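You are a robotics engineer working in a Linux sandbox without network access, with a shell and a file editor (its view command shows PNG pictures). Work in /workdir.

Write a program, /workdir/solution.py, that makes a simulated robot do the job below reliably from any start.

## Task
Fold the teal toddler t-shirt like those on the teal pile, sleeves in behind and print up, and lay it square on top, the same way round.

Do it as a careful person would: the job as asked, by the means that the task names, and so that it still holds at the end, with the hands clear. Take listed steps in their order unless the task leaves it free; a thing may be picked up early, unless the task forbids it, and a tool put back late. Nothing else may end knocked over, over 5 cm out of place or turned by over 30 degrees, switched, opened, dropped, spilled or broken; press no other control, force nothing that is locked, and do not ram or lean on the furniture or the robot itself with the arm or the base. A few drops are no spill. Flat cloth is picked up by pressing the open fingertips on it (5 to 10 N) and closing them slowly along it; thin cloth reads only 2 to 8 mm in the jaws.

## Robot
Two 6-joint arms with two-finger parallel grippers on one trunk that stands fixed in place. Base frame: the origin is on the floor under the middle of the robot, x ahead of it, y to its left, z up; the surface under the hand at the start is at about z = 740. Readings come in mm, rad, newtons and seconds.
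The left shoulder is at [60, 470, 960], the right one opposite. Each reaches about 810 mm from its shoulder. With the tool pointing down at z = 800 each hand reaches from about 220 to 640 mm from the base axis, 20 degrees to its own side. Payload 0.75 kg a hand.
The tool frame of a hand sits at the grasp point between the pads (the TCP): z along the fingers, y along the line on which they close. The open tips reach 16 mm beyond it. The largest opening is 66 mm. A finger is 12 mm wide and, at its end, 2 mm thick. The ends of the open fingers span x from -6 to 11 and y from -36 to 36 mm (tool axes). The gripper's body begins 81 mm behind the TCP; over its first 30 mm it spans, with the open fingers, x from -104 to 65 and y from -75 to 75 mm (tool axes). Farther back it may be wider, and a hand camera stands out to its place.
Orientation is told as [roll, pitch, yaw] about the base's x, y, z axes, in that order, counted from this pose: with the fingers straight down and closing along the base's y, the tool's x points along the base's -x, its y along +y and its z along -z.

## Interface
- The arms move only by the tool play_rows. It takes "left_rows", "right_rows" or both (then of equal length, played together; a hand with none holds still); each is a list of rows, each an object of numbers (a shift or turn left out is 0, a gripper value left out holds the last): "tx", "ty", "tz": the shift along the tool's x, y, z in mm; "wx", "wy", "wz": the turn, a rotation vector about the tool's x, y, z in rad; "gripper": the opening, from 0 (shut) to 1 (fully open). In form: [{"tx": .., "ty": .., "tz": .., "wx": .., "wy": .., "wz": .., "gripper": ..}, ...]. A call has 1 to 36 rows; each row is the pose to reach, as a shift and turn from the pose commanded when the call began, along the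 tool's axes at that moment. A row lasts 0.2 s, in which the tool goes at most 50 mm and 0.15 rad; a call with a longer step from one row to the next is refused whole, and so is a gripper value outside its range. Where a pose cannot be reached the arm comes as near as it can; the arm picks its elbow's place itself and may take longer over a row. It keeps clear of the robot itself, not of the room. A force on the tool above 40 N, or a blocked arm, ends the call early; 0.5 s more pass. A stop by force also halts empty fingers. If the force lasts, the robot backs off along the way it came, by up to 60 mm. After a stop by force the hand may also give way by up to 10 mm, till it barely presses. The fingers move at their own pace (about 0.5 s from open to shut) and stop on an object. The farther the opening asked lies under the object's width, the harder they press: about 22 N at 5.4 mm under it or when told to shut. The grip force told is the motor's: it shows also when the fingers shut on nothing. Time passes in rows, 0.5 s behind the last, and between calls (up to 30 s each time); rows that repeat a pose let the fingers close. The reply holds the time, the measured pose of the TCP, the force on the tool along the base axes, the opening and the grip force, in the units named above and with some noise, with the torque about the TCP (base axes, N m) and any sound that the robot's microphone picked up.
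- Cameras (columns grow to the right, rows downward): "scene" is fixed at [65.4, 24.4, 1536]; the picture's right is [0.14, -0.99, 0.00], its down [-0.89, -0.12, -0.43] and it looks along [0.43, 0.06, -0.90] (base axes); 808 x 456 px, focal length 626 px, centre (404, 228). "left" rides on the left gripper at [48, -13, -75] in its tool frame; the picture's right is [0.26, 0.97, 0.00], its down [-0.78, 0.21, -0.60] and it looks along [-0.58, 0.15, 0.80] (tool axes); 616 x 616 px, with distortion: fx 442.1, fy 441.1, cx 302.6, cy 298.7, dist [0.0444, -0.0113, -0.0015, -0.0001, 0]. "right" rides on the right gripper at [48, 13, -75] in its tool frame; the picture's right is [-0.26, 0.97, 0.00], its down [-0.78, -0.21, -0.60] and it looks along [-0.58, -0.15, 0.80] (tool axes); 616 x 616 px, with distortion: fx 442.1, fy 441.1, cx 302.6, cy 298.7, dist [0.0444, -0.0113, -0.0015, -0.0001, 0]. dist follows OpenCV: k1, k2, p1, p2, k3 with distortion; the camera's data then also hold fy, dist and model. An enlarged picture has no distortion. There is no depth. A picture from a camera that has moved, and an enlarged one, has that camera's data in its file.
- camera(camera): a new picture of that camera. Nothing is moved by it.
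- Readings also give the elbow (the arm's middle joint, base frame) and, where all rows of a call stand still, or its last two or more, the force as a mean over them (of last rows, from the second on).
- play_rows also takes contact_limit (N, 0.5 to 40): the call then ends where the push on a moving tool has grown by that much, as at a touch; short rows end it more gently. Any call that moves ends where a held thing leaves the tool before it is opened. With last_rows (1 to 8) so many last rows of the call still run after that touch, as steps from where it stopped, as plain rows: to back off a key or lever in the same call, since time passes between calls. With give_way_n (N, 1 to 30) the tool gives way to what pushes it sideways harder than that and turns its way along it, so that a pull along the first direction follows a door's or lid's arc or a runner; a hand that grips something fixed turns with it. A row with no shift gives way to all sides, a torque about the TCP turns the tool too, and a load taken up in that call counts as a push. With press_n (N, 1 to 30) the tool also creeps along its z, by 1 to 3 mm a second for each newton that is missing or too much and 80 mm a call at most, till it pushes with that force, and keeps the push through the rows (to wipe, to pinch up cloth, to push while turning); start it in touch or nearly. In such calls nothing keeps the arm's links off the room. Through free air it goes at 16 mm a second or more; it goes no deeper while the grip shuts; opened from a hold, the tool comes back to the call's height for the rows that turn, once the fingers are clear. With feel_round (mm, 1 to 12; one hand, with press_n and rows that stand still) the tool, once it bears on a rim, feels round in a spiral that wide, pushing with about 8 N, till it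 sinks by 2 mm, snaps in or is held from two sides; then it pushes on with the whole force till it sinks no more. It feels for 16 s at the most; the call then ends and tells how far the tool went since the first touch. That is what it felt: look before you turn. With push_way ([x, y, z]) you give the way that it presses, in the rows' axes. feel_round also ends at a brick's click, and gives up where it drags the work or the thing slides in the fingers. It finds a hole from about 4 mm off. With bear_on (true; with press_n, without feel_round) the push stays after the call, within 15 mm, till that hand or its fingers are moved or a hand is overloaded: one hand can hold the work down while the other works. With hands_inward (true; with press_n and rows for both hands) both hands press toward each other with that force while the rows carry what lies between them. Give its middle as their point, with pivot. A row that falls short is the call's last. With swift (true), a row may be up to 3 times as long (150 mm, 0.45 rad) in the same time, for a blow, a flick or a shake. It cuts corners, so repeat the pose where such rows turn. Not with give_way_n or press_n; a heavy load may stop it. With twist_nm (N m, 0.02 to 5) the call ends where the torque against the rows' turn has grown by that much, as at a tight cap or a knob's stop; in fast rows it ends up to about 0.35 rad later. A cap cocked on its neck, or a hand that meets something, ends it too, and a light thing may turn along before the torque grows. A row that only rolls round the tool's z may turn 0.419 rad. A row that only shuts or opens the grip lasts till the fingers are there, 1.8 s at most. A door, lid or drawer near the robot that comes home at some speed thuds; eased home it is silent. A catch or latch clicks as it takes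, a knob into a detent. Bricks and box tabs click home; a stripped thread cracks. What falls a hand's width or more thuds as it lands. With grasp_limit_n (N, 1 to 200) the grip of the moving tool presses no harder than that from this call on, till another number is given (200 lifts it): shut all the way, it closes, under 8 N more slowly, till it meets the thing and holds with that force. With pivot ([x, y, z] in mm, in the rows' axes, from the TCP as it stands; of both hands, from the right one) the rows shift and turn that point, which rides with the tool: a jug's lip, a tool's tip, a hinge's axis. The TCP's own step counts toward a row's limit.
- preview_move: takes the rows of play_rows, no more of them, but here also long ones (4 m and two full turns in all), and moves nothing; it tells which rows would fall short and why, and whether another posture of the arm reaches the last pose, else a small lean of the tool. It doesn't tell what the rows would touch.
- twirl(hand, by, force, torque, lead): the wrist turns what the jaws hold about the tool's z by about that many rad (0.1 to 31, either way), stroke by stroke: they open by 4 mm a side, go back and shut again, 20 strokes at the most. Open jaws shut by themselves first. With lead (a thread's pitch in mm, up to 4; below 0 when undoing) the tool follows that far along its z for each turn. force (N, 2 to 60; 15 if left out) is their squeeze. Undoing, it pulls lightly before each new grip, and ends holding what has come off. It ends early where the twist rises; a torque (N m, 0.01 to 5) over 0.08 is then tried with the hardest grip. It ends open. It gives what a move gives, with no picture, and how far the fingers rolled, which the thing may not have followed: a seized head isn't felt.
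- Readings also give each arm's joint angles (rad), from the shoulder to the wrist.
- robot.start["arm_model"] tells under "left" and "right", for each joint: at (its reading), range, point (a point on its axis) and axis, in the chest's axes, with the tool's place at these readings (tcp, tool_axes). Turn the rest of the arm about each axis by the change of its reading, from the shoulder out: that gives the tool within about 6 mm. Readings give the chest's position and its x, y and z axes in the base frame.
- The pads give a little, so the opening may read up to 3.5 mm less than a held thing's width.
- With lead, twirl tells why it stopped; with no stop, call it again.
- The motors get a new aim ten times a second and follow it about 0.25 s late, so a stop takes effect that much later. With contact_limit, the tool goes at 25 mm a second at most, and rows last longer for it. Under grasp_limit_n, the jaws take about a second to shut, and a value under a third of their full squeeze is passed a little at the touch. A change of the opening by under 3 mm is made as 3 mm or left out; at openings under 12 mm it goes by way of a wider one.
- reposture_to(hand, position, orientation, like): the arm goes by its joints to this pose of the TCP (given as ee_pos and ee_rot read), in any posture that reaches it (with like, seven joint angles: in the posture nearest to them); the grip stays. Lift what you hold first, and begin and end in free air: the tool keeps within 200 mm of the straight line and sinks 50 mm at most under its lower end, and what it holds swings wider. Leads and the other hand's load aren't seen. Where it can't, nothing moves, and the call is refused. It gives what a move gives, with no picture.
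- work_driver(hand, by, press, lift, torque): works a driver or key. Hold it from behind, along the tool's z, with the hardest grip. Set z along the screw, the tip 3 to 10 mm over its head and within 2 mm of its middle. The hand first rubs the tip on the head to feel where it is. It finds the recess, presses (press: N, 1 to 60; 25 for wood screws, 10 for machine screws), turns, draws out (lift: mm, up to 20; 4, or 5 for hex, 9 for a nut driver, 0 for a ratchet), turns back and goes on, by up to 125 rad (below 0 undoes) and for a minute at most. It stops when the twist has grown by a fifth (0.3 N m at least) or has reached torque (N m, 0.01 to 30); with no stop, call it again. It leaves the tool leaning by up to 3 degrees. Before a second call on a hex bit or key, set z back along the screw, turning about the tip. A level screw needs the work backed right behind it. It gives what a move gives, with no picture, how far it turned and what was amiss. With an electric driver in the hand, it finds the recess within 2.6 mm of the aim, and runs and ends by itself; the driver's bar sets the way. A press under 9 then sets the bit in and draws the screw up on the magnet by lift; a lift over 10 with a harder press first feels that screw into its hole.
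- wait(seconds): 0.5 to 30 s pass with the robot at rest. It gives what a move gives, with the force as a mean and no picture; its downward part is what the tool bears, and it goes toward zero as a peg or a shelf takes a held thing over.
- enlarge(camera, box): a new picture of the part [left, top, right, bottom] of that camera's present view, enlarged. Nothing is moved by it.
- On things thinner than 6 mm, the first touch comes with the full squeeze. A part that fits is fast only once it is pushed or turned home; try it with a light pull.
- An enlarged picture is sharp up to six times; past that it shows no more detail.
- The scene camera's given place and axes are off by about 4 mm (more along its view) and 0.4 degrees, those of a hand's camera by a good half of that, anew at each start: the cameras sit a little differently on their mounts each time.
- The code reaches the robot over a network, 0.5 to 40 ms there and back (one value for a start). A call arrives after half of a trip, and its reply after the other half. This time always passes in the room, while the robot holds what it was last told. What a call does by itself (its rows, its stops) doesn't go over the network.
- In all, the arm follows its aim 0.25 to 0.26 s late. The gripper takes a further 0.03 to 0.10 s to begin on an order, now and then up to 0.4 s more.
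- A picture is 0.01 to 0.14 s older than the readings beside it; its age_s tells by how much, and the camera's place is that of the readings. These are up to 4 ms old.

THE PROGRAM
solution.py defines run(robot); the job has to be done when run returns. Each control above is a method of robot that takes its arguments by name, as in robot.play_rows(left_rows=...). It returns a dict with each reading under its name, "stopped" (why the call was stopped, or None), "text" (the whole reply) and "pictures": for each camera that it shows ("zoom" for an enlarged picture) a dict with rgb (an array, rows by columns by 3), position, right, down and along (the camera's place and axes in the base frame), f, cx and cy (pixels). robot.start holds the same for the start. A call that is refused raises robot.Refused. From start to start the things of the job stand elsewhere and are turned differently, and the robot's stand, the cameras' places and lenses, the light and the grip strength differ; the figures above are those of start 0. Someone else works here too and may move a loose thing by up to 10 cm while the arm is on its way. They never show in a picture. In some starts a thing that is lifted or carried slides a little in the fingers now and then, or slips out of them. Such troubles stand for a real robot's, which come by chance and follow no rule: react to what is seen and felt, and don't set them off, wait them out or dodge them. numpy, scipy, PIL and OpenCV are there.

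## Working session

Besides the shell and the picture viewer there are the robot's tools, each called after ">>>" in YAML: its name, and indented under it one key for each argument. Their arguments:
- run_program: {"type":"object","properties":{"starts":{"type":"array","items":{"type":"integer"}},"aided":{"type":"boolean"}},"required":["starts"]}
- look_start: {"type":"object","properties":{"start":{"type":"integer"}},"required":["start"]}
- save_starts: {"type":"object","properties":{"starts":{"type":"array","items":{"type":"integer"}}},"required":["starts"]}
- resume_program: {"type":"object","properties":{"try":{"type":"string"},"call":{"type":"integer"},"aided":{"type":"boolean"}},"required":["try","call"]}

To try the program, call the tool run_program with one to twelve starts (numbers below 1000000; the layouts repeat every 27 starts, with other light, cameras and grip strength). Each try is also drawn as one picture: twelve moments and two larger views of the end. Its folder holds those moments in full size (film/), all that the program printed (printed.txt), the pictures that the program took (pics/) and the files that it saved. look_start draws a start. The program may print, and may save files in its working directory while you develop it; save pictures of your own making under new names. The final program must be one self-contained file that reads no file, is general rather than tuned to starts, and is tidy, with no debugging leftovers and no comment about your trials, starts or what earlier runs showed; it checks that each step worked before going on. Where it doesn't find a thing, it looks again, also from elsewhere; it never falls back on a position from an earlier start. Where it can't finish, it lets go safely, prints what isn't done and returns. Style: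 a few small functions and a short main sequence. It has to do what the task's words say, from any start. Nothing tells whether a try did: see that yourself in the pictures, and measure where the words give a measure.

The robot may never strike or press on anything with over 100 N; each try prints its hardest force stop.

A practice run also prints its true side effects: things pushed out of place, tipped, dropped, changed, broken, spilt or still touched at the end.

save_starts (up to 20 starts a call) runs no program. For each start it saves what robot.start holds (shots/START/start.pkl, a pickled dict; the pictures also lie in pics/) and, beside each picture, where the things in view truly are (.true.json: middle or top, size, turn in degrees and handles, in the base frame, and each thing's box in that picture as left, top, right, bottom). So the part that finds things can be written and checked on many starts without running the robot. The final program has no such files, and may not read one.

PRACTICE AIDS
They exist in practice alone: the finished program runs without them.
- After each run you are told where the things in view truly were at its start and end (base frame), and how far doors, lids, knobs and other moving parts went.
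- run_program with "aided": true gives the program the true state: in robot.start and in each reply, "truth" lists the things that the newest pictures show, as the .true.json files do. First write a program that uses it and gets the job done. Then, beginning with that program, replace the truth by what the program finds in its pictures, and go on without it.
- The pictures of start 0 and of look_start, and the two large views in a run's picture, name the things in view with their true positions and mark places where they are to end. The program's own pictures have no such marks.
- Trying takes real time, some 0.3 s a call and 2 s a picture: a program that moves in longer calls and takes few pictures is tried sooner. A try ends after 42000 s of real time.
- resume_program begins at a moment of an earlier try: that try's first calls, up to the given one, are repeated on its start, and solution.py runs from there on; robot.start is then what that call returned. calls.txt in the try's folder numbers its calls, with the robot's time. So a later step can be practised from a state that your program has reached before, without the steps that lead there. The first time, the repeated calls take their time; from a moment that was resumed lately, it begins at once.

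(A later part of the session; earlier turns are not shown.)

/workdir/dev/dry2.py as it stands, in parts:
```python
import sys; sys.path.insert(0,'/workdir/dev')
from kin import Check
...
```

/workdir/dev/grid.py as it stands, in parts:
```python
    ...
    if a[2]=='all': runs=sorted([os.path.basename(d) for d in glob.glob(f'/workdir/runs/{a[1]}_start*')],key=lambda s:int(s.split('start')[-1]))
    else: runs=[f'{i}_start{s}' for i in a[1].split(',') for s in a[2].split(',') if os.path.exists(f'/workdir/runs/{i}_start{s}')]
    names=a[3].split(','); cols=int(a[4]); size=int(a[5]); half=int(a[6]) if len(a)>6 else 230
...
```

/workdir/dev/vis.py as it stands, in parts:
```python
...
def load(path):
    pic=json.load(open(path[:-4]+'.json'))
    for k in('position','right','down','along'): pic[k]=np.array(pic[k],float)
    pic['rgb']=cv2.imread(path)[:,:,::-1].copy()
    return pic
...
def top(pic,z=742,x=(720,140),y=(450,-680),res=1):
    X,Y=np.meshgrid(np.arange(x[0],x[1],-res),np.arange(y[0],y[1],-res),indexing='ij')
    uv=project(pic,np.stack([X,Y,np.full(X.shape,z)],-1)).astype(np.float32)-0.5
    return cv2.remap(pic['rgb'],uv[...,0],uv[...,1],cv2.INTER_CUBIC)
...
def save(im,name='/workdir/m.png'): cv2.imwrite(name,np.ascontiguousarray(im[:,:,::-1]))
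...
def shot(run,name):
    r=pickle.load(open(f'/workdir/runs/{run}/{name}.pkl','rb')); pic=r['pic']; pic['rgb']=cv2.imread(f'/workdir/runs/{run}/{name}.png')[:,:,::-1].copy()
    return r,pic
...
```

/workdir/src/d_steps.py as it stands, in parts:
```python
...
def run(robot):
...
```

```bash
cd /workdir; cat > dev/g.py <<'E'
"""g.py RUN starts|all patterns cols size [half]  (pattern may end in :k for the k-th match, :* for all)"""
import sys; sys.path.insert(0,'/workdir/dev')
from vis import *
import os,glob
def tile(run,n,size,half):
    if n is None: return np.zeros((size,size,3),np.uint8)
    r,p=shot(run,n); p={**p,**{k:np.array(p[k],float) for k in('position','right','down','along')}}
    if r['cam']=='scene':
        t=[t for t in r.get('truth',[]) if 'toddler' in t['name']]
        x,y,z=t[0]['centre'] if t else (400,0,748)
        im=top(p,min(z,792),(x+half,x-half),(y+half,y-half),2*half/size)
    else: im=p['rgb'][::-1,::-1]
    im=cv2.resize(np.ascontiguousarray(im),(size,size),interpolation=cv2.INTER_AREA)
    cv2.putText(im,run.split('start')[-1]+' '+n[:26],(3,12),0,0.4,(255,255,0),1)
    return im
a=sys.argv
if a[2]=='all': runs=sorted([os.path.basename(d) for i in a[1].split(',') for d in glob.glob(f'/workdir/runs/{i}_start*')],key=lambda s:int(s.split('start')[-1]))
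else: runs=[f'{i}_start{s}' for i in a[1].split(',') for s in a[2].split(',') if os.path.exists(f'/workdir/runs/{i}_start{s}')]
cols=int(a[4]); size=int(a[5]); half=int(a[6]) if len(a)>6 else 150; ims=[]
for r in runs:
    for pat in a[3].split(','):
        pat,_,k=pat.partition(':'); m=sorted(os.path.basename(f)[:-4] for f in glob.glob(f'/workdir/runs/{r}/{pat}.pkl'))
        if k=='*': ims+=[tile(r,n,size,half) for n in m]
        else:
            k=int(k or -1); ims.append(tile(r,m[k] if -len(m)<=k<len(m) else None,size,half))
while len(ims)%cols: ims.append(np.zeros_like(ims[0]))
save(np.vstack([np.hstack(ims[i:i+cols]) for i in range(0,len(ims),cols)]))
E
python3 dev/g.py 025 all 'fold_in_half,turn_round,*s_lay_on_pile.see' 6 260 140; grep -c . runs/025_start27/log.txt; grep TROUBLE runs/025*/log.txt | cut -c10-150
```

```text
112
start28/log.txt:TROUBLE lay_on_pile.scoop stopped in row 7 (left hand): the held thing left the tool; the commanded pose is now the measured 
start28/log.txt:TROUBLE put_back.spot.spot_pile the pile with the shirt on it is not to be seen
start28/log.txt:TROUBLE put_back.push.push_pile a place is out of reach
start28/log.txt:TROUBLE put_back.push.push_pile a place is out of reach
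start29/log.txt:TROUBLE lay_on_pile.scoop stopped in row 6 (right hand): the held thing left the tool; the commanded pose is now the measured
start30/log.txt:TROUBLE put_back.spot.spot_pile the pile with the shirt on it is not to be seen
start30/log.txt:TROUBLE put_back.push.push_pile a place is out of reach
start30/log.txt:TROUBLE put_back.push.push_pile a place is out of reach
start31/log.txt:TROUBLE put_back.spot.spot_pile the pile with the shirt on it is not to be seen
start31/log.txt:TROUBLE put_back.push.push_pile a place is out of reach
start31/log.txt:TROUBLE put_back.push.push_pile a place is out of reach
start33/log.txt:TROUBLE fold_in_half.pinch.check_held the cloth is not in the fingers
start33/log.txt:TROUBLE lay_on_pile.see the pile with the shirt on it is not to be seen
start33/log.txt:TROUBLE lay_on_pile.see the pile is not to be seen
start33/log.txt:TROUBLE lay_on_pile.see the pile is not to be seen
start33/log.txt:TROUBLE put_back.spot.spot_pile the pile with the shirt on it is not to be seen
start33/log.txt:TROUBLE put_back.spot.spot_pile the pile with the shirt on it is not to be seen
start33/log.txt:TROUBLE put_back.spot.spot_pile the pile with the shirt on it is not to be seen
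start34/log.txt:TROUBLE fold_in_half.pinch.check_held the cloth is not in the fingers
start34/log.txt:TROUBLE fold_in_half.pinch.check_held the cloth is not in the fingers
start34/log.txt:TROUBLE fold_in_half.pinch.edge_shift the cloth's edge is not where it was
start34/log.txt:TROUBLE put_back.push.push_pile a place is out of reach
start35/log.txt:TROUBLE fold_in_half.pinch.check_held the cloth is not in the fingers
start35/log.txt:TROUBLE fold_in_half.pinch.check_held the cloth is not in the fingers
start35/log.txt:TROUBLE lay_on_pile.scoop.edge_shift the cloth's edge is not where it was
start35/log.txt:TROUBLE lay_on_pile.scoop.edge_shift the cloth's edge is not where it was
start35/log.txt:TROUBLE lay_on_pile.scoop.edge_shift the cloth's edge is not where it was
start36/log.txt:TROUBLE lay_on_pile.scoop stopped in row 6 (left hand): the held thing left the tool; the commanded pose is now the measured 
start36/log.txt:TROUBLE lay_on_pile.see the pile with the shirt on it is not to be seen
start36/log.txt:TROUBLE lay_on_pile.see the pile is not to be seen
start36/log.txt:TROUBLE put_back.spot.spot_pile the pile with the shirt on it is not to be seen
start36/log.txt:TROUBLE put_back.spot.spot_pile the pile with the shirt on it is not to be seen
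start36/log.txt:TROUBLE put_back.spot.spot_pile the pile with the shirt on it is not to be seen
start37/log.txt:TROUBLE fold_in_half.pinch.check_held the cloth is not in the fingers
start37/log.txt:TROUBLE fold_in_half.pinch.edge_shift the cloth's edge is not where it was
start37/log.txt:TROUBLE fold_in_half.pinch.edge_shift the cloth's edge is not where it was
```

View /workdir/m.png

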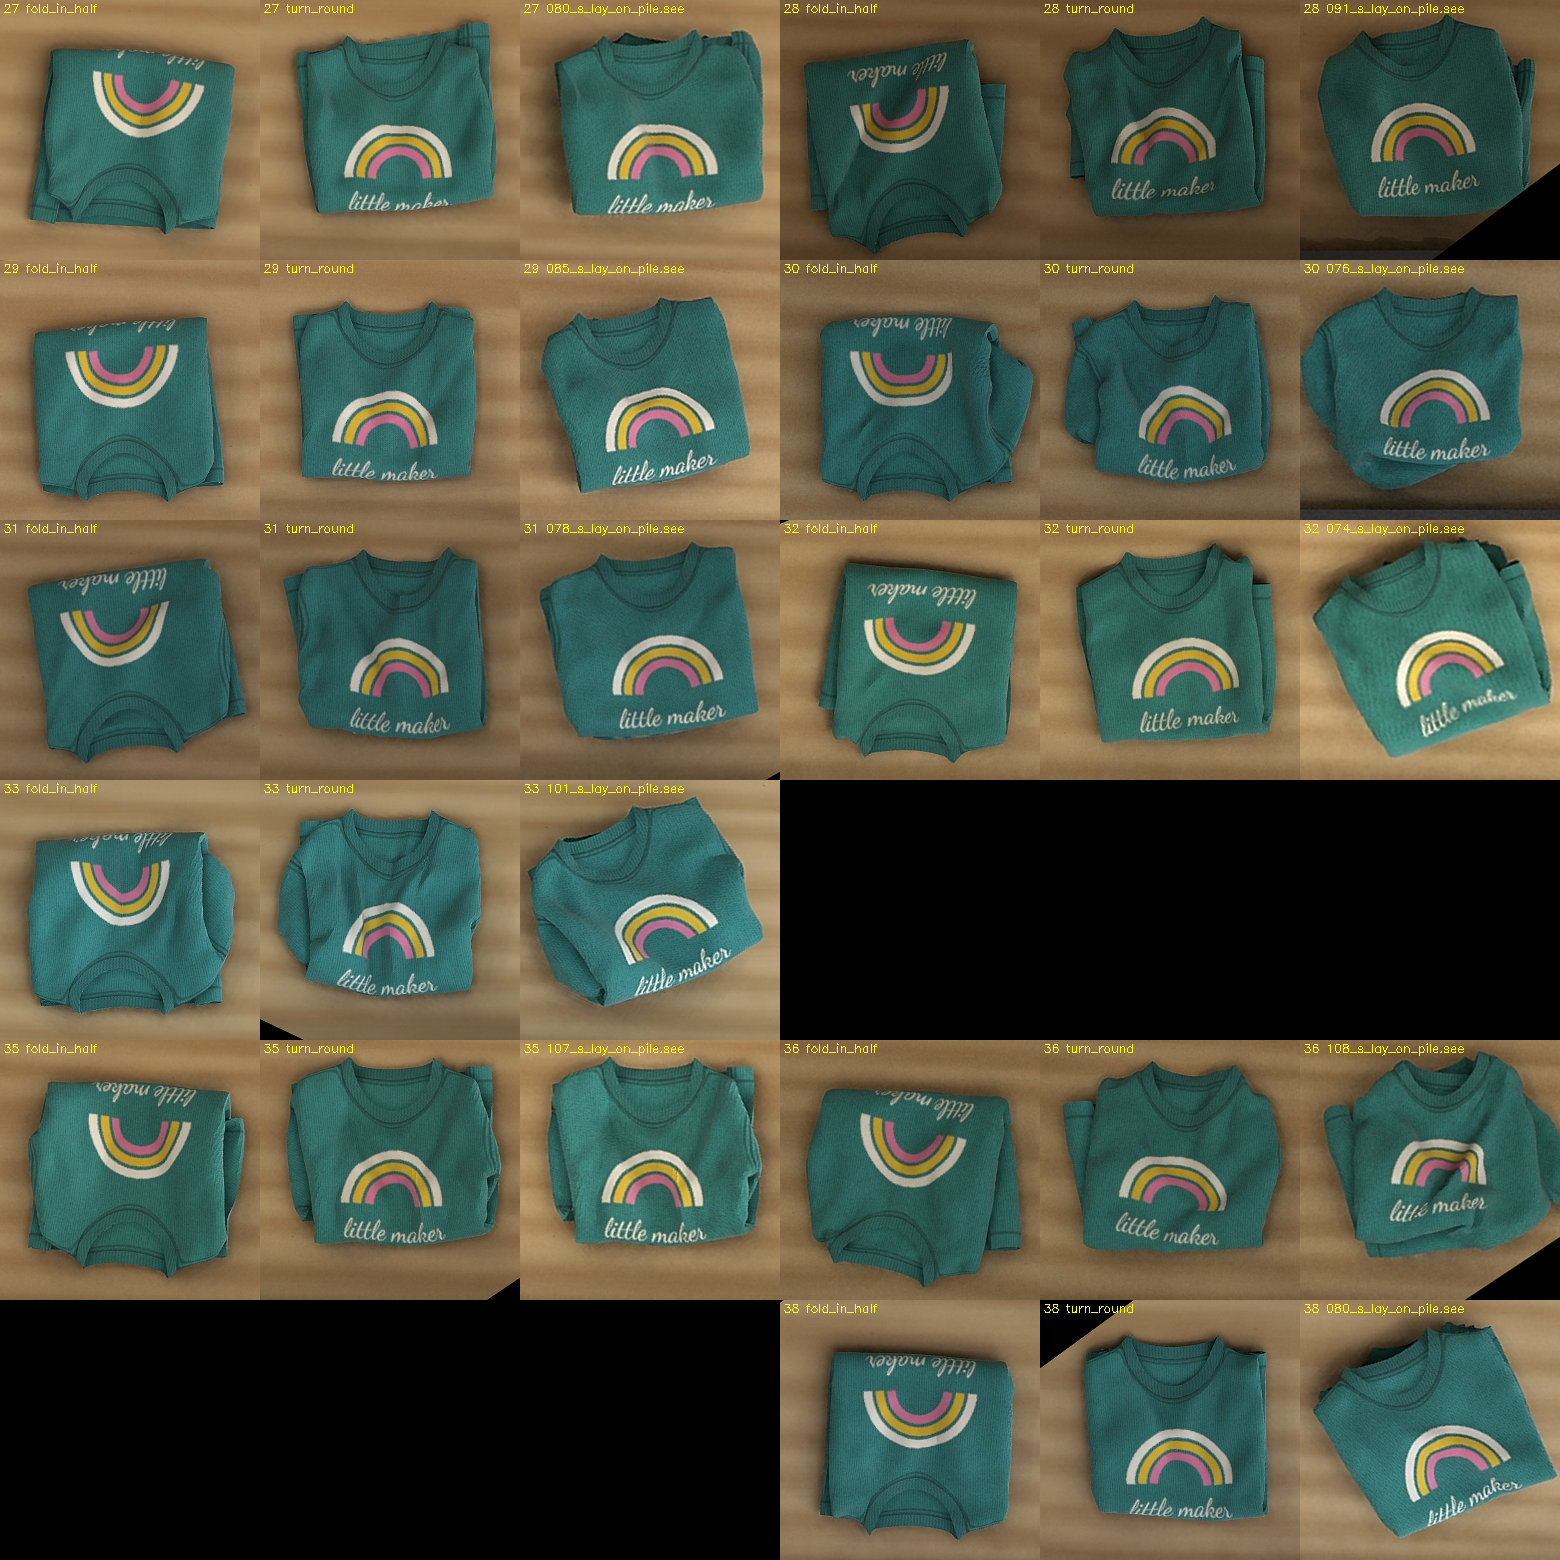

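```bash
cd /workdir; python3 dev/g.py 025 all '*s_draw_near.see:0,*s_fold_in_half.see:0,*s_fold_in_half' 9 215 215; cut -c1-250 runs/025_start28/log.txt | sed -n '1,200p' | grep -v 'pic ' | cut -c1-200 | head -90
```

```text
variant {'LAND_PAST_HEM': 8, 'SCOOP_LEAN': 24}
   find open shirt [1.   0.99] exp [235.  50.] 0 -> [227.  61.] 2.3 size [396. 473.]
#3 t=5.4 bring_into_reach.make_room.spot.spot_pile.look_down R [ 400 -400 1030] e=[-2  0  1] F=[-14  -2  -6] g=66.0/0  
   find pile [0.8 1. ] exp [ 430. -400.] 0 -> [ 322. -404.] -6.5 size [186. 167.] motif 1363 [-30.  -3.]
#5 t=7.1 bring_into_reach.make_room.spot.spot_pile.look_down R [ 292 -401  890] e=[-1  2 -4] F=[12  1 -2] g=66.0/0  
   find pile [0.86 1.  ] exp [ 322. -404.] -7 -> [ 321. -409.] -6.4 size [175. 164.] motif 1437 [-32.  -2.]
#7 t=10.8 bring_into_reach.slide R [437 -60 730] e=[ 3  3 14] F=[-10 -10  11] g=49.2/1  
#8 t=12.7 bring_into_reach.slide R [437 -95 830] e=[ -5  -1 -17] F=[-2  0 -7] g=48.8/0  
   find open shirt [1.   0.99] exp [227.  27.] 2 -> [228.  36.] 1.1 size [391. 473.]
   find open shirt [1.   0.99] exp [228.  36.] 1 -> [229.  37.] 1.0 size [390. 473.]
#12 t=17.8 fold_sleeve.pinch L [485 246 756] e=[-3  0  2] F=[-12   6   3] g=34.0/0  
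   find open shirt [0.96 0.99] exp [229.  37.] 1 -> [228.  37.] 0.9 size [391. 473.]
   edge 0.4
#15 t=19.8 fold_sleeve.pinch L [487 246 728] e=[-1 -2 13] F=[-18   9  21] g=35.0/3  
#16 t=21.3 fold_sleeve.pinch L [497 232 728] e=[ 5 -2 14] F=[-12   7  13] g=3.3/26  
#17 t=24.4 fold_sleeve L [501  42 752] e=[3 2 2] F=[-11  10   3] g=3.3/25  
#18 t=31.5 fold_sleeve L [483  12 815] e=[ -4   5 -26] F=[-4  4 -6] g=22.1/0  
   find shirt with one sleeve in [1.   0.99] exp [229.  37.] 1 -> [227.  40.] -0.5 size [388. 328.]
   find shirt with one sleeve in [1.   0.99] exp [227.  40.] 0 -> [227.  40.] -0.5 size [388. 328.]
#22 t=37.7 fold_sleeve.pinch R [ 485 -166  756] e=[ 0 -1  6] F=[-9 -5  3] g=34.0/0  
   find shirt with one sleeve in [0.9  0.99] exp [227.  40.] 0 -> [227.  41.] -0.8 size [387. 329.]
   edge 1.5
#25 t=39.7 fold_sleeve.pinch R [ 483 -167  728] e=[ 3  2 13] F=[-3 -3 14] g=34.6/2  
#26 t=41.2 fold_sleeve.pinch R [ 493 -152  728] e=[ 5  3 14] F=[-13 -11  11] g=3.3/30  
#27 t=44.3 fold_sleeve R [499  37 752] e=[4 1 8] F=[ 0 -1  3] g=3.3/30  
#28 t=51.3 fold_sleeve R [481  66 815] e=[  0  -7 -27] F=[-2 -2 -6] g=22.1/0  
   find shirt with both sleeves in [1. 1.] exp [227.  40.] 0 -> [224.  49.] 0.6 size [381. 177.]
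   find shirt with both sleeves in [1. 1.] exp [224.  49.] 1 -> [224.  49.] 0.6 size [382. 177.]
#32 t=59.0 draw_near.slide L [503  97 730] e=[ 5 -3 14] F=[-5  5 10] g=49.2/0 R [314   5 730] e=[ 3  3 16] F=[ -6 -11  12] g=48.5/1  
#33 t=61.2 draw_near.slide L [483  44 830] e=[ -3   4 -22] F=[-3  2 -6] g=49.2/0 R [293 -48 830] e=[ -2  -3 -14] F=[-2 -1 -6] g=50.8/0  
   find shirt with both sleeves in [0.86 1.  ] exp [203.  -4.] 1 -> [182.  -7.] 2.2 size [399. 177.]
   find shirt with both sleeves in [0.87 1.  ] exp [182.  -7.] 2 -> [182.  -6.] 2.1 size [399. 177.]
#37 t=67.6 fold_in_half.pinch L [551  84 756] e=[-2  2  3] F=[-17   9   4] g=34.3/0 R [556 -70 756] e=[-1  0  4] F=[-17 -10   4] g=32.7/0  
   find shirt with both sleeves in [0.79 1.  ] exp [182.  -6.] 2 -> [181.  -5.] 1.7 size [399. 179.]
   edge -1.7
   edge 11.8
#41 t=69.6 fold_in_half.pinch L [551  82 728] e=[ 3 -2 15] F=[-15  10  11] g=34.6/0 R [569 -75 728] e=[ 3  4 16] F=[-19 -12  13] g=32.7/0  
#42 t=71.1 fold_in_half.pinch L [535  75 728] e=[13 -1 16] F=[19 -9  8] g=3.3/30 R [553 -69 728] e=[13  3 17] F=[20  9  7] g=2.3/16  
#43 t=74.1 fold_in_half L [530  76 950] e=[ 0 -1 -3] F=[-20  13  -6] g=3.0/29 R [535 -69 950] e=[ -2   1 -13] F=[-9 -6 -6] g=2.0/17  
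   edge -25.8
#45 t=78.5 fold_in_half L [266  67 762] e=[ 6 -4  7] F=[ 3 -3  4] g=3.0/29 R [271 -79 762] e=[6 3 8] F=[3 2 4] g=2.0/16  
#46 t=81.3 fold_in_half L [235  78 820] e=[ -1   5 -13] F=[-1  2 -8] g=22.1/0 R [241 -92 820] e=[  0  -4 -12] F=[ 0 -2 -8] g=21.8/0  
   find folded shirt [1.   0.99] exp [349.  -0.] 182 -> [345.   3.] 188.3 size [198. 198.] motif 1284 [-29.   4.]
   find folded shirt [0.99 0.99] exp [345.   3.] -172 -> [345.   3.] -171.1 size [198. 197.] motif 1281 [-29.   4.]
#51 t=88.2 turn_round.slide L [297  46 730] e=[ 6 -6 16] F=[-4  7 16] g=48.8/0 R [392 -39 730] e=[ 6  5 20] F=[ 2  1 16] g=50.5/2  
#52 t=92.8 turn_round.slide L [428  78 830] e=[ -2   3 -18] F=[ 1 -1 -7] g=48.8/0 R [342 -18 830] e=[ -2  -6 -15] F=[ 0  0 -8] g=49.8/0  
   find folded shirt [1.   0.99] exp [385.  30.] 99 -> [373.  38.] 97.2 size [192. 208.] motif 1205 [-27.  -1.]
#55 t=100.5 turn_round.slide L [323  78 730] e=[ 7 -5 17] F=[-6  8 14] g=47.9/1 R [423  -2 730] e=[ 7  5 20] F=[12  9 17] g=50.2/0  
#56 t=105.1 turn_round.slide L [404 175 830] e=[ -5   2 -15] F=[-4  1 -6] g=50.5/0 R [312  85 830] e=[ -1  -6 -22] F=[-1 -3 -5] g=49.8/0  
   find folded shirt [1.   0.99] exp [358. 130.] 0 -> [350. 136.] 2.4 size [190. 206.] motif 1329 [-26.   4.]
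#60 t=110.8 fetch.spot.spot_pile.look_down R [ 291 -406  890] e=[4 1 3] F=[0 0 3] g=66.0/0  
   find pile [0.85 1.  ] exp [ 321. -409.] -6 -> [ 322. -409.] -6.5 size [174. 163.] motif 1437 [-33.  -1.]
#62 t=115.1 fetch.push.push_pile R [ 312 -529  750] e=[6 3 3] F=[ 2 -1  5] g=66.0/0  
#63 t=120.4 fetch.push.push_pile R [ 329 -285  890] e=[ -3   2 -10] F=[ 0  1 -7] g=66.0/0  
   find pile [0.94 1.  ] exp [ 330. -160.] -2 -> [ 319. -156.] 3.7 size [178. 171.] motif 1352 [-34.   2.]
   find pile [0.95 1.  ] exp [ 319. -156.] 4 -> [ 319. -156.] 4.0 size [177. 171.] motif 1355 [-34.   1.]
   find folded shirt [1. 1.] exp [350. 136.] 2 -> [350. 136.] 2.4 size [190. 206.] motif 1316 [-26.   5.]
#68 t=128.8 lay_on_pile.scoop L [403 234 769] e=[ 5 -3  7] F=[ 2 -1  5] g=54.5/0 R [411  43 769] e=[5 2 9] F=[2 4 4] g=56.4/0  
   find folded shirt [0.87 1.  ] exp [350. 136.] 2 -> [349. 136.] 2.4 size [189. 205.] motif 1318 [-25.   4.]
   edge 2.2
   edge 6.0
#72 t=130.6 lay_on_pile.scoop L [403 236 741] e=[ 5 -4 11] F=[-1  2 14] g=54.5/0 R [411  37 741] e=[ 2  4 12] F=[ 2  2 10] g=56.4/0  
#73 t=132.7 lay_on_pile.scoop L [403 217 746] e=[-1  0  4] F=[-9  5  5] g=36.3/0 R [410  56 747] e=[ 2 -1  4] F=[-12 -16   4] g=35.6/0  
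TROUBLE lay_on_pile.scoop stopped in row 7 (left hand): the held thing left the tool; the commanded pose is now the measured one
#74 t=136.2 lay_on_pile.scoop L [403 216 739] e=[ 1 -3  7] F=[1 0 0] g=5.6/4 R [410  57 740] e=[2 2 9] F=[-3 -3  0] g=6.9/17 stopped in row 7 (left hand): the held thing left the tool; the commanded p
#75 t=143.1 let_go L [405 213 890] e=[ -4   3 -14] F=[-3  0 -8] g=30.4/0 R [413  60 890] e=[ -2  -2 -22] F=[-2  0 -6] g=30.0/0  
   find pile [0.95 1.  ] exp [ 319. -156.] 4 -> [ 319. -156.] 4.0 size [177. 171.] motif 1352 [-34.   1.]
   find folded shirt [1.   0.99] exp [350. 136.] 2 -> [351. 138.] 4.4 size [191. 201.] motif 1337 [-26.   6.]
#79 t=150.1 lay_on_pile.scoop L [401 235 769] e=[3 0 6] F=[0 1 5] g=56.1/0 R [415  49 769] e=[0 0 9] F=[-3 -5  4] g=56.1/0  
   find folded shirt [0.86 1.  ] exp [351. 138.] 4 -> [351. 137.] 3.5 size [191. 204.] motif 1338 [-26.   6.]
   edge -9.4
   edge 2.3
#83 t=152.0 lay_on_pile.scoop L [402 226 741] e=[ 0  1 11] F=[-14  12  26] g=56.8/1 R [415  47 741] e=[-1  2 12] F=[-13 -16   9] g=56.1/0  
#84 t=153.5 lay_on_pile.scoop L [403 207 746] e=[-1  2  3] F=[-9  6  4] g=35.6/0 R [414  66 747] e=[ 3 -1  7] F=[-14 -18   3] g=36.0/0  
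#85 t=157.8 lay_on_pile.scoop L [403 205 739] e=[-1  1  6] F=[-7  5  8] g=4.6/33 R [414  67 740] e=[ 3  1 11] F=[ -7 -10   5] g=6.3/21  
#86 t=161.2 lay_on_pile L [334 208 974] e=[-3  2 -9] F=[-2 -1 -9] g=4.6/33 R [346  55 974] e=[ -1   0 -18] F=[-1  2 -7] g=6.3/21  
#87 t=166.5 lay_on_pile L [211 -93 974] e=[ 0  2 -3] F=[-5 17 -6] g=4.6/33 R [ 222 -246  974] e=[0 3 1] F=[ 6 10  1] g=6.3/21  
#88 t=171.2 lay_on_pile L [372 -81 793] e=[-3  2  0] F=[-11  15   3] g=4.6/33 R [ 383 -234  793] e=[-4  3  6] F=[-8 -2  4] g=6.3/21  
#89 t=174.3 lay_on_pile L [369 -41 871] e=[ -4   4 -23] F=[-3  3 -7] g=23.8/0 R [ 385 -274  871] e=[-5  2 -7] F=[-1  0 -8] g=24.4/0  
   find pile with the shirt on it [0.88 0.96] exp [ 319. -156.] 4 -> [ 318. -143.] 11.0 size [198. 202.] motif 1408 [-22.   7.]
#93 t=181.2 put_back.push.push_pile R [308 -36 750] e=[2 1 7] F=[ -9 -18   4] g=66.0/0  
#94 t=186.3 put_back.push.push_pile R [ 333 -285  890] e=[-2 -2 -8] F=[ 0 -2 -7] g=66.0/0  
#95 t=189.6 put_back.spot.spot_pile.look_down R [ 292 -406  890] e=[-1  1  1] F=[-8  0 -1] g=66.0/0  
   find pile with the shirt on it [0.78 0.89] exp [ 322. -409.] -6 -> None
#97 t=191.3 put_back.spot.spot_pile.look_down R [ 400 -400 1030] e=[-2  1  2] F=[-15  -2  -6] g=66.0/0  
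   find pile with the shirt on it [0.77 0.93] exp [ 430. -400.] 0 -> None
#99 t=193.1 put_back.spot.spot_pile.look_down R [ 400 -540 1030] e=[-3  0 -2] F=[-13   3  -4] g=66.0/0  
   find pile with the shirt on it [0.49 0.91] exp [ 430. -540.] 0 -> None
#101 t=195.4 put_back.spot.spot_pile.look_down R [ 400 -260 1030] e=[-1 -2  5] F=[-16  -9  -8] g=66.0/0  
   find pile with the shirt on it [0.72 0.97] exp [ 430. -260.] 0 -> [ 322. -405.] -7.2 size [201. 204.] motif 1470 [-25.   9.]
```

View /workdir/m.png

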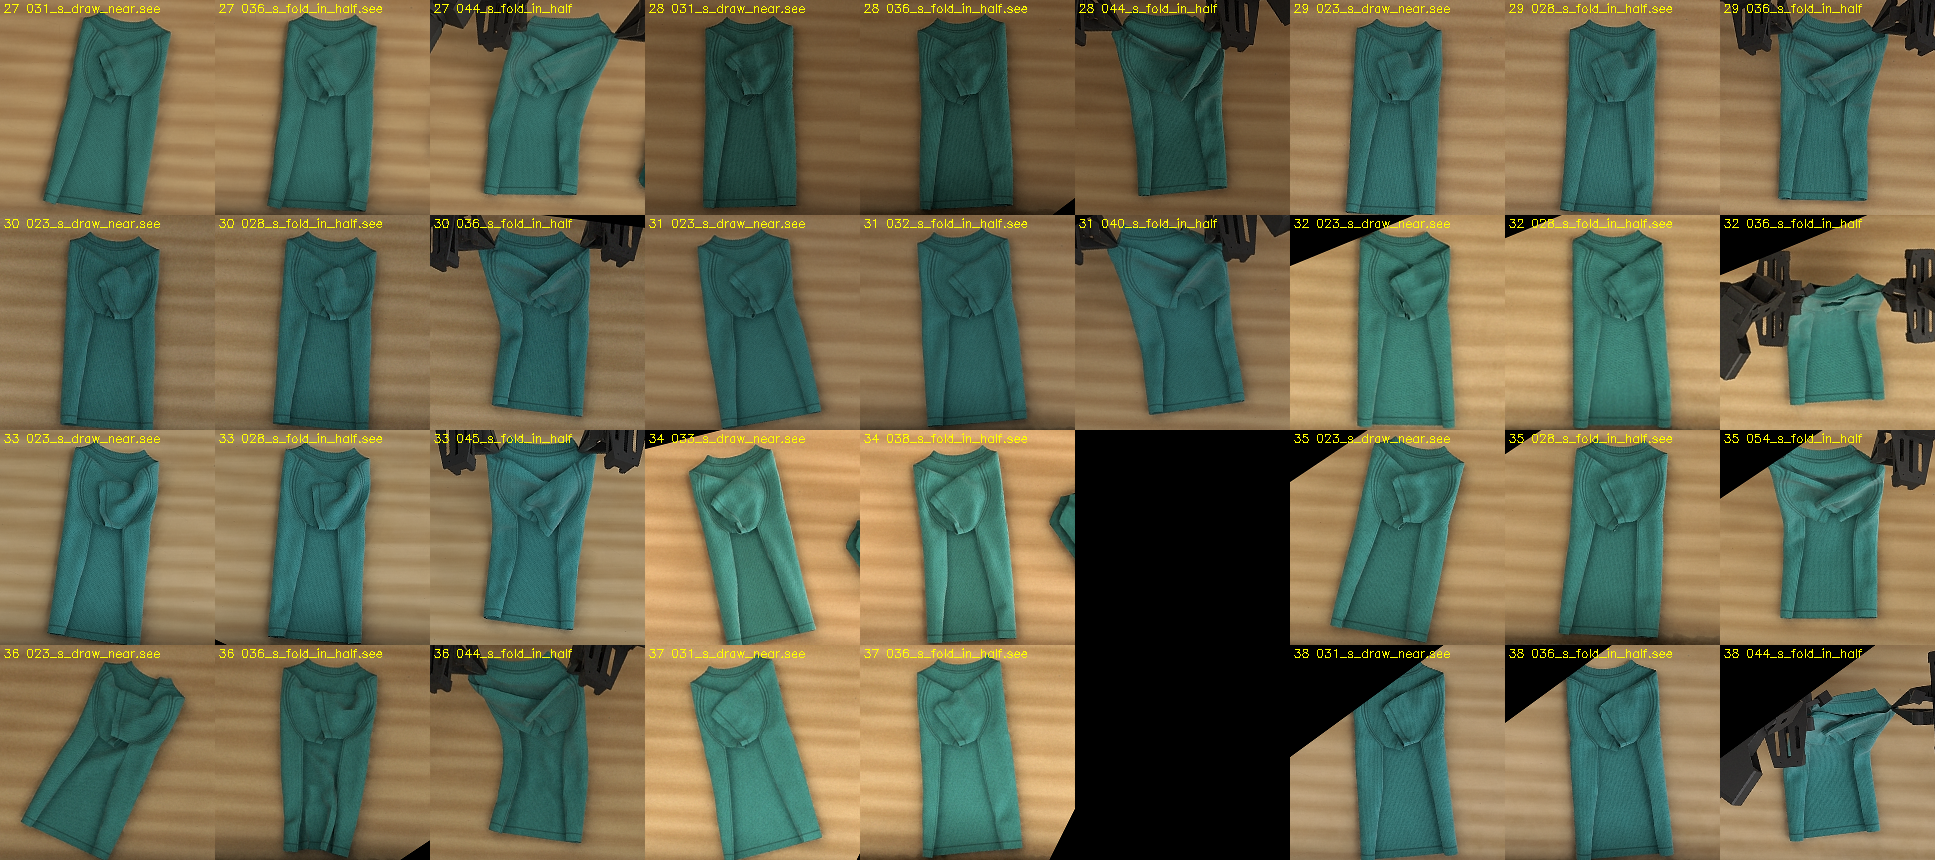

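```bash
cd /workdir; for s in 33 34 35 37; do echo == $s; grep -A400 'fold_in_half.see' runs/025_start$s/log.txt | grep -v 'pic \|find' | head -22 | grep -v let_go | cut -c1-175 | sed 's/fold_in_half.//' | head -11; done; python3 dev/g.py 025 33,34,35,37,29,38 '*l_fold_in_half*:0,*r_fold_in_half*:0,*l_fold_in_half*:1,*r_fold_in_half*:1' 8 230; grep -h -B1 -A1 'out of reach' runs/025_start{28,30,34}/log.txt | cut -c1-330 | head -14
```

```text
== 33
#29 t=43.9 pinch L [571  74 756] e=[-1 -1  6] F=[-16  10   5] g=34.3/0 R [558 -81 756] e=[-1 -3 -1] F=[-15 -10   4] g=34.7/0  
   edge 3.5
   edge 9.6
#33 t=45.9 pinch L [575  75 728] e=[ 4 -5 15] F=[11 -4 12] g=33.6/0 R [567 -83 728] e=[ 3  3 15] F=[-14  -8  12] g=34.9/0  
#34 t=47.4 pinch L [559  70 728] e=[11 -3 16] F=[ 20 -10   6] g=3.4/33 R [552 -75 728] e=[13 -1 16] F=[19 10  7] g=0.0/10  
TROUBLE pinch.check_held the cloth is not in the fingers
#38 t=55.1 pinch L [591  69 756] e=[ 3 -4  7] F=[ 5 -2  3] g=33.4/0 R [576 -87 756] e=[-1 -4  2] F=[-15 -10   4] g=33.0/0  
   edge -18.4
   edge -12.9
#42 t=57.1 pinch L [570  68 728] e=[ 8  0 14] F=[ 0  4 10] g=33.2/0 R [566 -77 728] e=[ 5  2 15] F=[-14 -10  11] g=33.1/1  
#43 t=58.6 pinch L [554  63 728] e=[11 -2 15] F=[20 -9  6] g=2.1/16 R [551 -69 728] e=[15 -1 15] F=[20  9  7] g=1.7/24  
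== 34
#39 t=71.7 pinch L [569  80 756] e=[2 1 6] F=[1 1 3] g=34.4/0 R [582 -69 756] e=[ 3  2 13] F=[5 4 5] g=35.5/0  
   edge -2.7
   edge 9.7
#43 t=74.3 pinch L [564  78 728] e=[ 6 -1 17] F=[-13  10  12] g=34.4/1 R [588 -74 728] e=[ 4  7 16] F=[11  6  9] g=32.9/1  
#44 t=75.9 pinch L [549  70 728] e=[16  0 18] F=[17 -8  9] g=1.9/21 R [572 -69 728] e=[10  3 16] F=[22 11  5] g=0.0/10  
TROUBLE pinch.check_held the cloth is not in the fingers
#48 t=84.0 pinch L [576  83 756] e=[1 2 2] F=[-14   9   4] g=35.9/0 R [591 -65 756] e=[4 1 9] F=[6 3 4] g=32.9/0  
   edge -10.1
   edge -7.1
#52 t=86.0 pinch L [566  76 728] e=[ 6  0 17] F=[-19  13  16] g=35.5/0 R [581 -64 728] e=[ 4  1 16] F=[-20 -13  10] g=32.9/0  
#53 t=87.5 pinch L [551  68 728] e=[16  2 17] F=[19 -8  8] g=2.2/17 R [564 -59 728] e=[12  1 16] F=[23 12  6] g=0.0/14  
== 35
#29 t=51.2 pinch L [566  86 756] e=[-1  0  1] F=[-16  10   4] g=35.0/0 R [557 -78 756] e=[-1 -2  4] F=[-16 -10   6] g=34.0/0  
   edge -3.2
   edge -7.6
#33 t=53.2 pinch L [564  84 728] e=[ 2 -1  8] F=[-18  12  10] g=34.5/0 R [551 -73 728] e=[ 3  3 13] F=[-14 -10  12] g=34.2/1  
#34 t=54.7 pinch L [548  79 728] e=[9 0 7] F=[18 -8  5] g=0.0/2 R [536 -65 728] e=[12  3 15] F=[19 10  9] g=2.9/19  
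TROUBLE pinch.check_held the cloth is not in the fingers
#38 t=62.4 pinch L [580  90 756] e=[0 1 2] F=[-17  11   4] g=33.0/0 R [573 -76 756] e=[-1 -2  1] F=[-21 -13   4] g=33.8/0  
   edge -12.0
   edge -21.7
#42 t=64.5 pinch L [569  85 728] e=[ 2 -1  8] F=[-2  3  8] g=32.6/0 R [554 -65 728] e=[ 7 -3 13] F=[-10 -11  12] g=33.3/0  
#43 t=66.0 pinch L [554  79 728] e=[7 0 7] F=[4 0 4] g=2.0/9 R [538 -57 728] e=[14  0 14] F=[20  9  7] g=0.0/5  
== 37
#37 t=62.4 pinch L [567  84 756] e=[0 3 4] F=[-15  10   4] g=34.4/0 R [579 -76 756] e=[-1 -1  2] F=[-22 -12   3] g=32.8/0  
   edge -15.2
   edge 6.2
#41 t=64.4 pinch L [554  74 728] e=[2 0 7] F=[-1  2  4] g=34.4/0 R [586 -77 728] e=[ 6  7 21] F=[14  8 13] g=33.2/2  
#42 t=65.9 pinch L [538  67 728] e=[6 1 3] F=[17 -8  2] g=0.0/18 R [570 -71 728] e=[13  3 21] F=[20 10  9] g=2.0/17  
TROUBLE pinch.check_held the cloth is not in the fingers
#46 t=74.3 pinch L [570  94 756] e=[-2  1  6] F=[-14   9   4] g=33.0/0 R [592 -63 756] e=[3 1 7] F=[4 2 3] g=33.0/0  
   edge None
TROUBLE pinch.edge_shift the cloth's edge is not where it was
#52 t=82.3 pinch L [571  94 756] e=[-2  0  6] F=[-12   7   4] g=33.0/0 R [592 -63 756] e=[ 1 -2  7] F=[5 3 3] g=33.0/0  
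   edge None
#111 t=204.9 let_go L [340 400 950] e=[-1  0 -1] F=[ 5 -1  1] g=30.4/0 R [ 490 -400 1030] e=[-3  0  3] F=[-9 -1 -2] g=30.0/0  
TROUBLE put_back.push.push_pile a place is out of reach
#113 t=209.7 put_back.push.push_pile R [ 194 -395  750] e=[  2   3 121] F=[-2 -3  8] g=66.0/0  right hand out of reach, approached as far as the arm can: row 10 (row 10: the arm would meet the robot's body; short by 12.0 mm and 0.0 rad)
#114 t=211.2 let_go L [340 400 950] e=[-1  0 -1] F=[6 0 0] g=30.4/0 R [ 196 -392  890] e=[-2 -3 -7] F=[ 3  1 -8] g=30.0/0  
TROUBLE put_back.push.push_pile a place is out of reach
#116 t=216.1 put_back.push.push_pile R [ 194 -395  750] e=[ -1   0 117] F=[4 3 2] g=66.0/0  right hand out of reach, approached as far as the arm can: row 10 (row 10: the arm would meet the robot's body; short by 14.0 mm and 0.0 rad)
#117 t=217.6 let_go L [340 400 950] e=[-2  0  0] F=[6 0 1] g=30.4/0 R [ 192 -395  890] e=[-2 -3 -6] F=[ 3  2 -8] g=30.0/0  
--
#95 t=173.4 let_go L [340 400 950] e=[-2  1 -2] F=[ 5 -1 -1] g=29.6/0 R [ 490 -400 1030] e=[-2  1  0] F=[-15  -3  -8] g=29.7/0  
TROUBLE put_back.push.push_pile a place is out of reach
#97 t=180.0 put_back.push.push_pile R [ 235 -605  750] e=[ 5  0 46] F=[ 1 -3  7] g=63.7/0  right hand out of reach, approached as far as the arm can: row 18 (row 18: the arm would meet the robot's body; short by 14.0 mm and 0.0 rad)
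#98 t=181.9 let_go L [340 400 950] e=[-2  1 -2] F=[5 0 1] g=29.7/0 R [ 239 -605  890] e=[-4  5 -9] F=[ 1  2 -8] g=29.7/0  
TROUBLE put_back.push.push_pile a place is out of reach
#100 t=189.4 put_back.push.push_pile R [ 235 -605  750] e=[ 2  1 49] F=[ 1 -3  6] g=63.7/0  right hand out of reach, approached as far as the arm can: row 18 (row 18: the arm would meet the robot's body; short by 21.0 mm and 0.0 rad)
```

View /workdir/m.png

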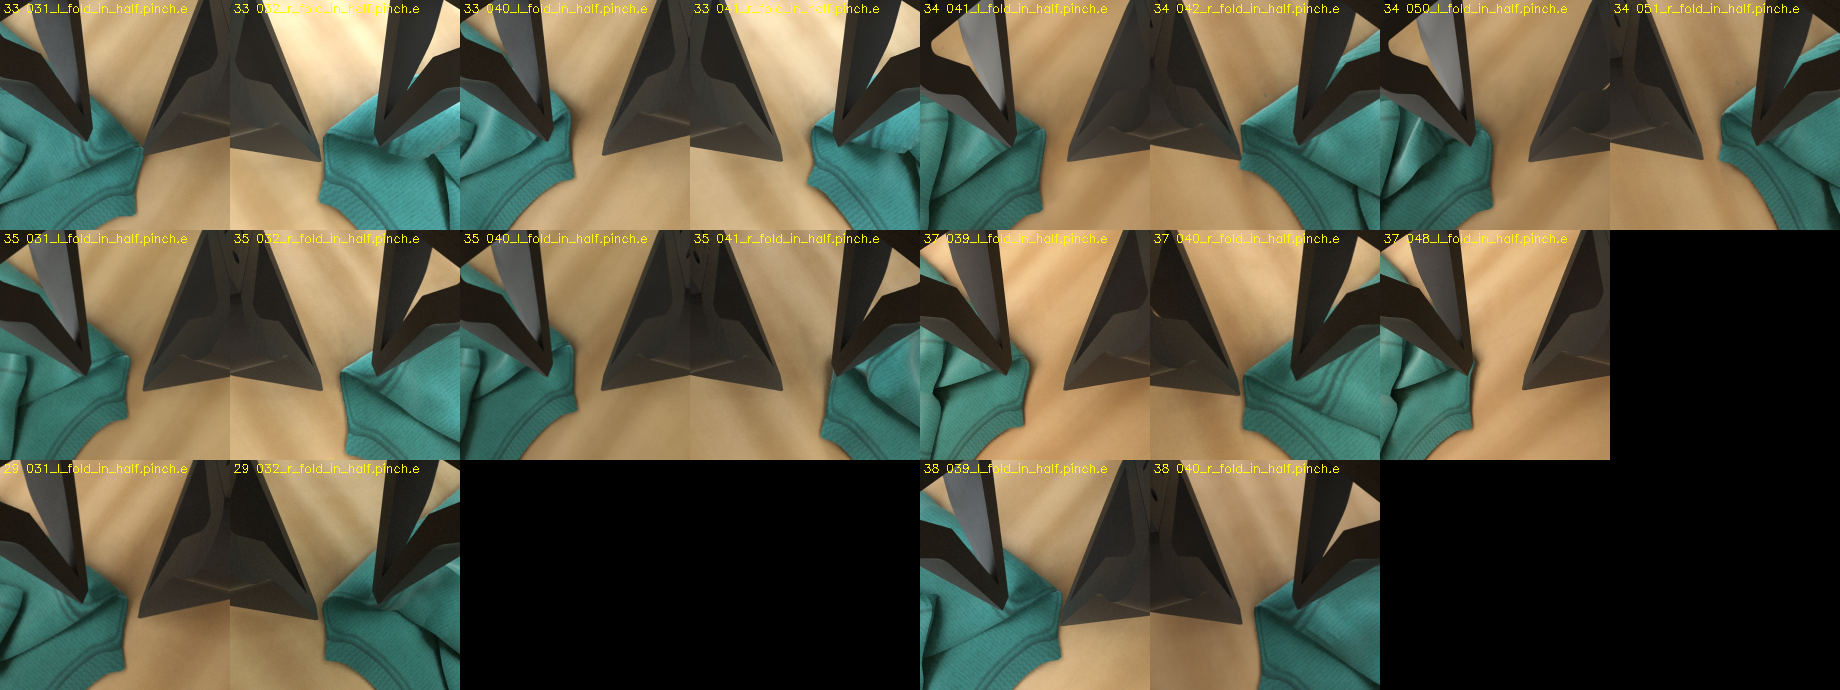

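```bash
cd /workdir; grep -n "^def " dev/e[3-9].py dev/e1[0-3].py | cut -c1-110 | awk -F: '{a[$1]=a[$1]" "substr($3,5,index($3,"(")-5)} END{for(k in a)print k,a[k]}' | sort -V; grep -n -A12 "def spin\|def turn180\|def rotate" dev/e[3-9].py dev/e1[0-3].py | cut -c1-170 | head -40; python3 dev/g.py 024 13,40,67,94,121,148 'half,turn2' 6 230 140; grep -h "pinch t=\|^neck" runs/024_start{13,40,67,94,121,148}/log.txt | awk 'NR%5==3||NR%5==4||NR%5==0' | cut -c1-150 | head -9
```

```text
dev/e3.py  run
dev/e4.py  plate_lean fold_seam fold_sleeve run
dev/e5.py  run
dev/e6.py  plate_lean fold_seam fold_sleeve run
dev/e7.py  plate_lean fold_seam fold_sleeve half carry run
dev/e8.py  plate_lean fold_seam fold_sleeve half side_lean carry main run
dev/e9.py  piles main run
dev/e10.py  both half slide away drag_pile flip main run
dev/e11.py  both inward fold_sleeve half slide turn90 away drag_pile flip measure job run
dev/e12.py  both inward fold_sleeve half slide turn90 away drag_pile push flip run
dev/e13.py  both inward fold_sleeve half slide turn90 away drag_pile push scoop run
pinch t=39.6 left cmd=[292.  90. 728.] err=[ 2.7 -8.1 16.9] rerr=[-1.6 -1.4 -0.4] F=[-9.0, 5.9, 16.8] gap=4.2 gf=25.9  
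pinch t=39.6 right cmd=[292. -63. 728.] err=[ 0.8  6.5 13.1] rerr=[ 1.2 -1.2  0.1] F=[-8.6, -8.3, 12.2] gap=4.1 gf=32.3  
neck [290.  -18.5]
pinch t=45.8 left cmd=[289.  96. 728.] err=[  1.8 -10.3  16.5] rerr=[-1.9 -1.2 -0.4] F=[-9.9, 7.0, 16.6] gap=2.7 gf=32.7  
pinch t=45.8 right cmd=[288. -63. 728.] err=[-0.1  8.6 13.8] rerr=[ 1.3 -1.1  0.2] F=[-8.5, -7.8, 13.0] gap=3.5 gf=32.8  
neck [292.  -15.5]
pinch t=40.9 left cmd=[287.  99. 728.] err=[ 2.7 -9.5 16.1] rerr=[-1.7 -1.4 -0.2] F=[-10.0, 6.9, 16.2] gap=3.3 gf=20.6  
pinch t=40.9 right cmd=[288. -61. 728.] err=[-0.6  8.1 13.3] rerr=[ 1.7 -0.7  0.2] F=[-8.4, -7.0, 12.2] gap=4.0 gf=22.6  
neck [293. -19.]
```

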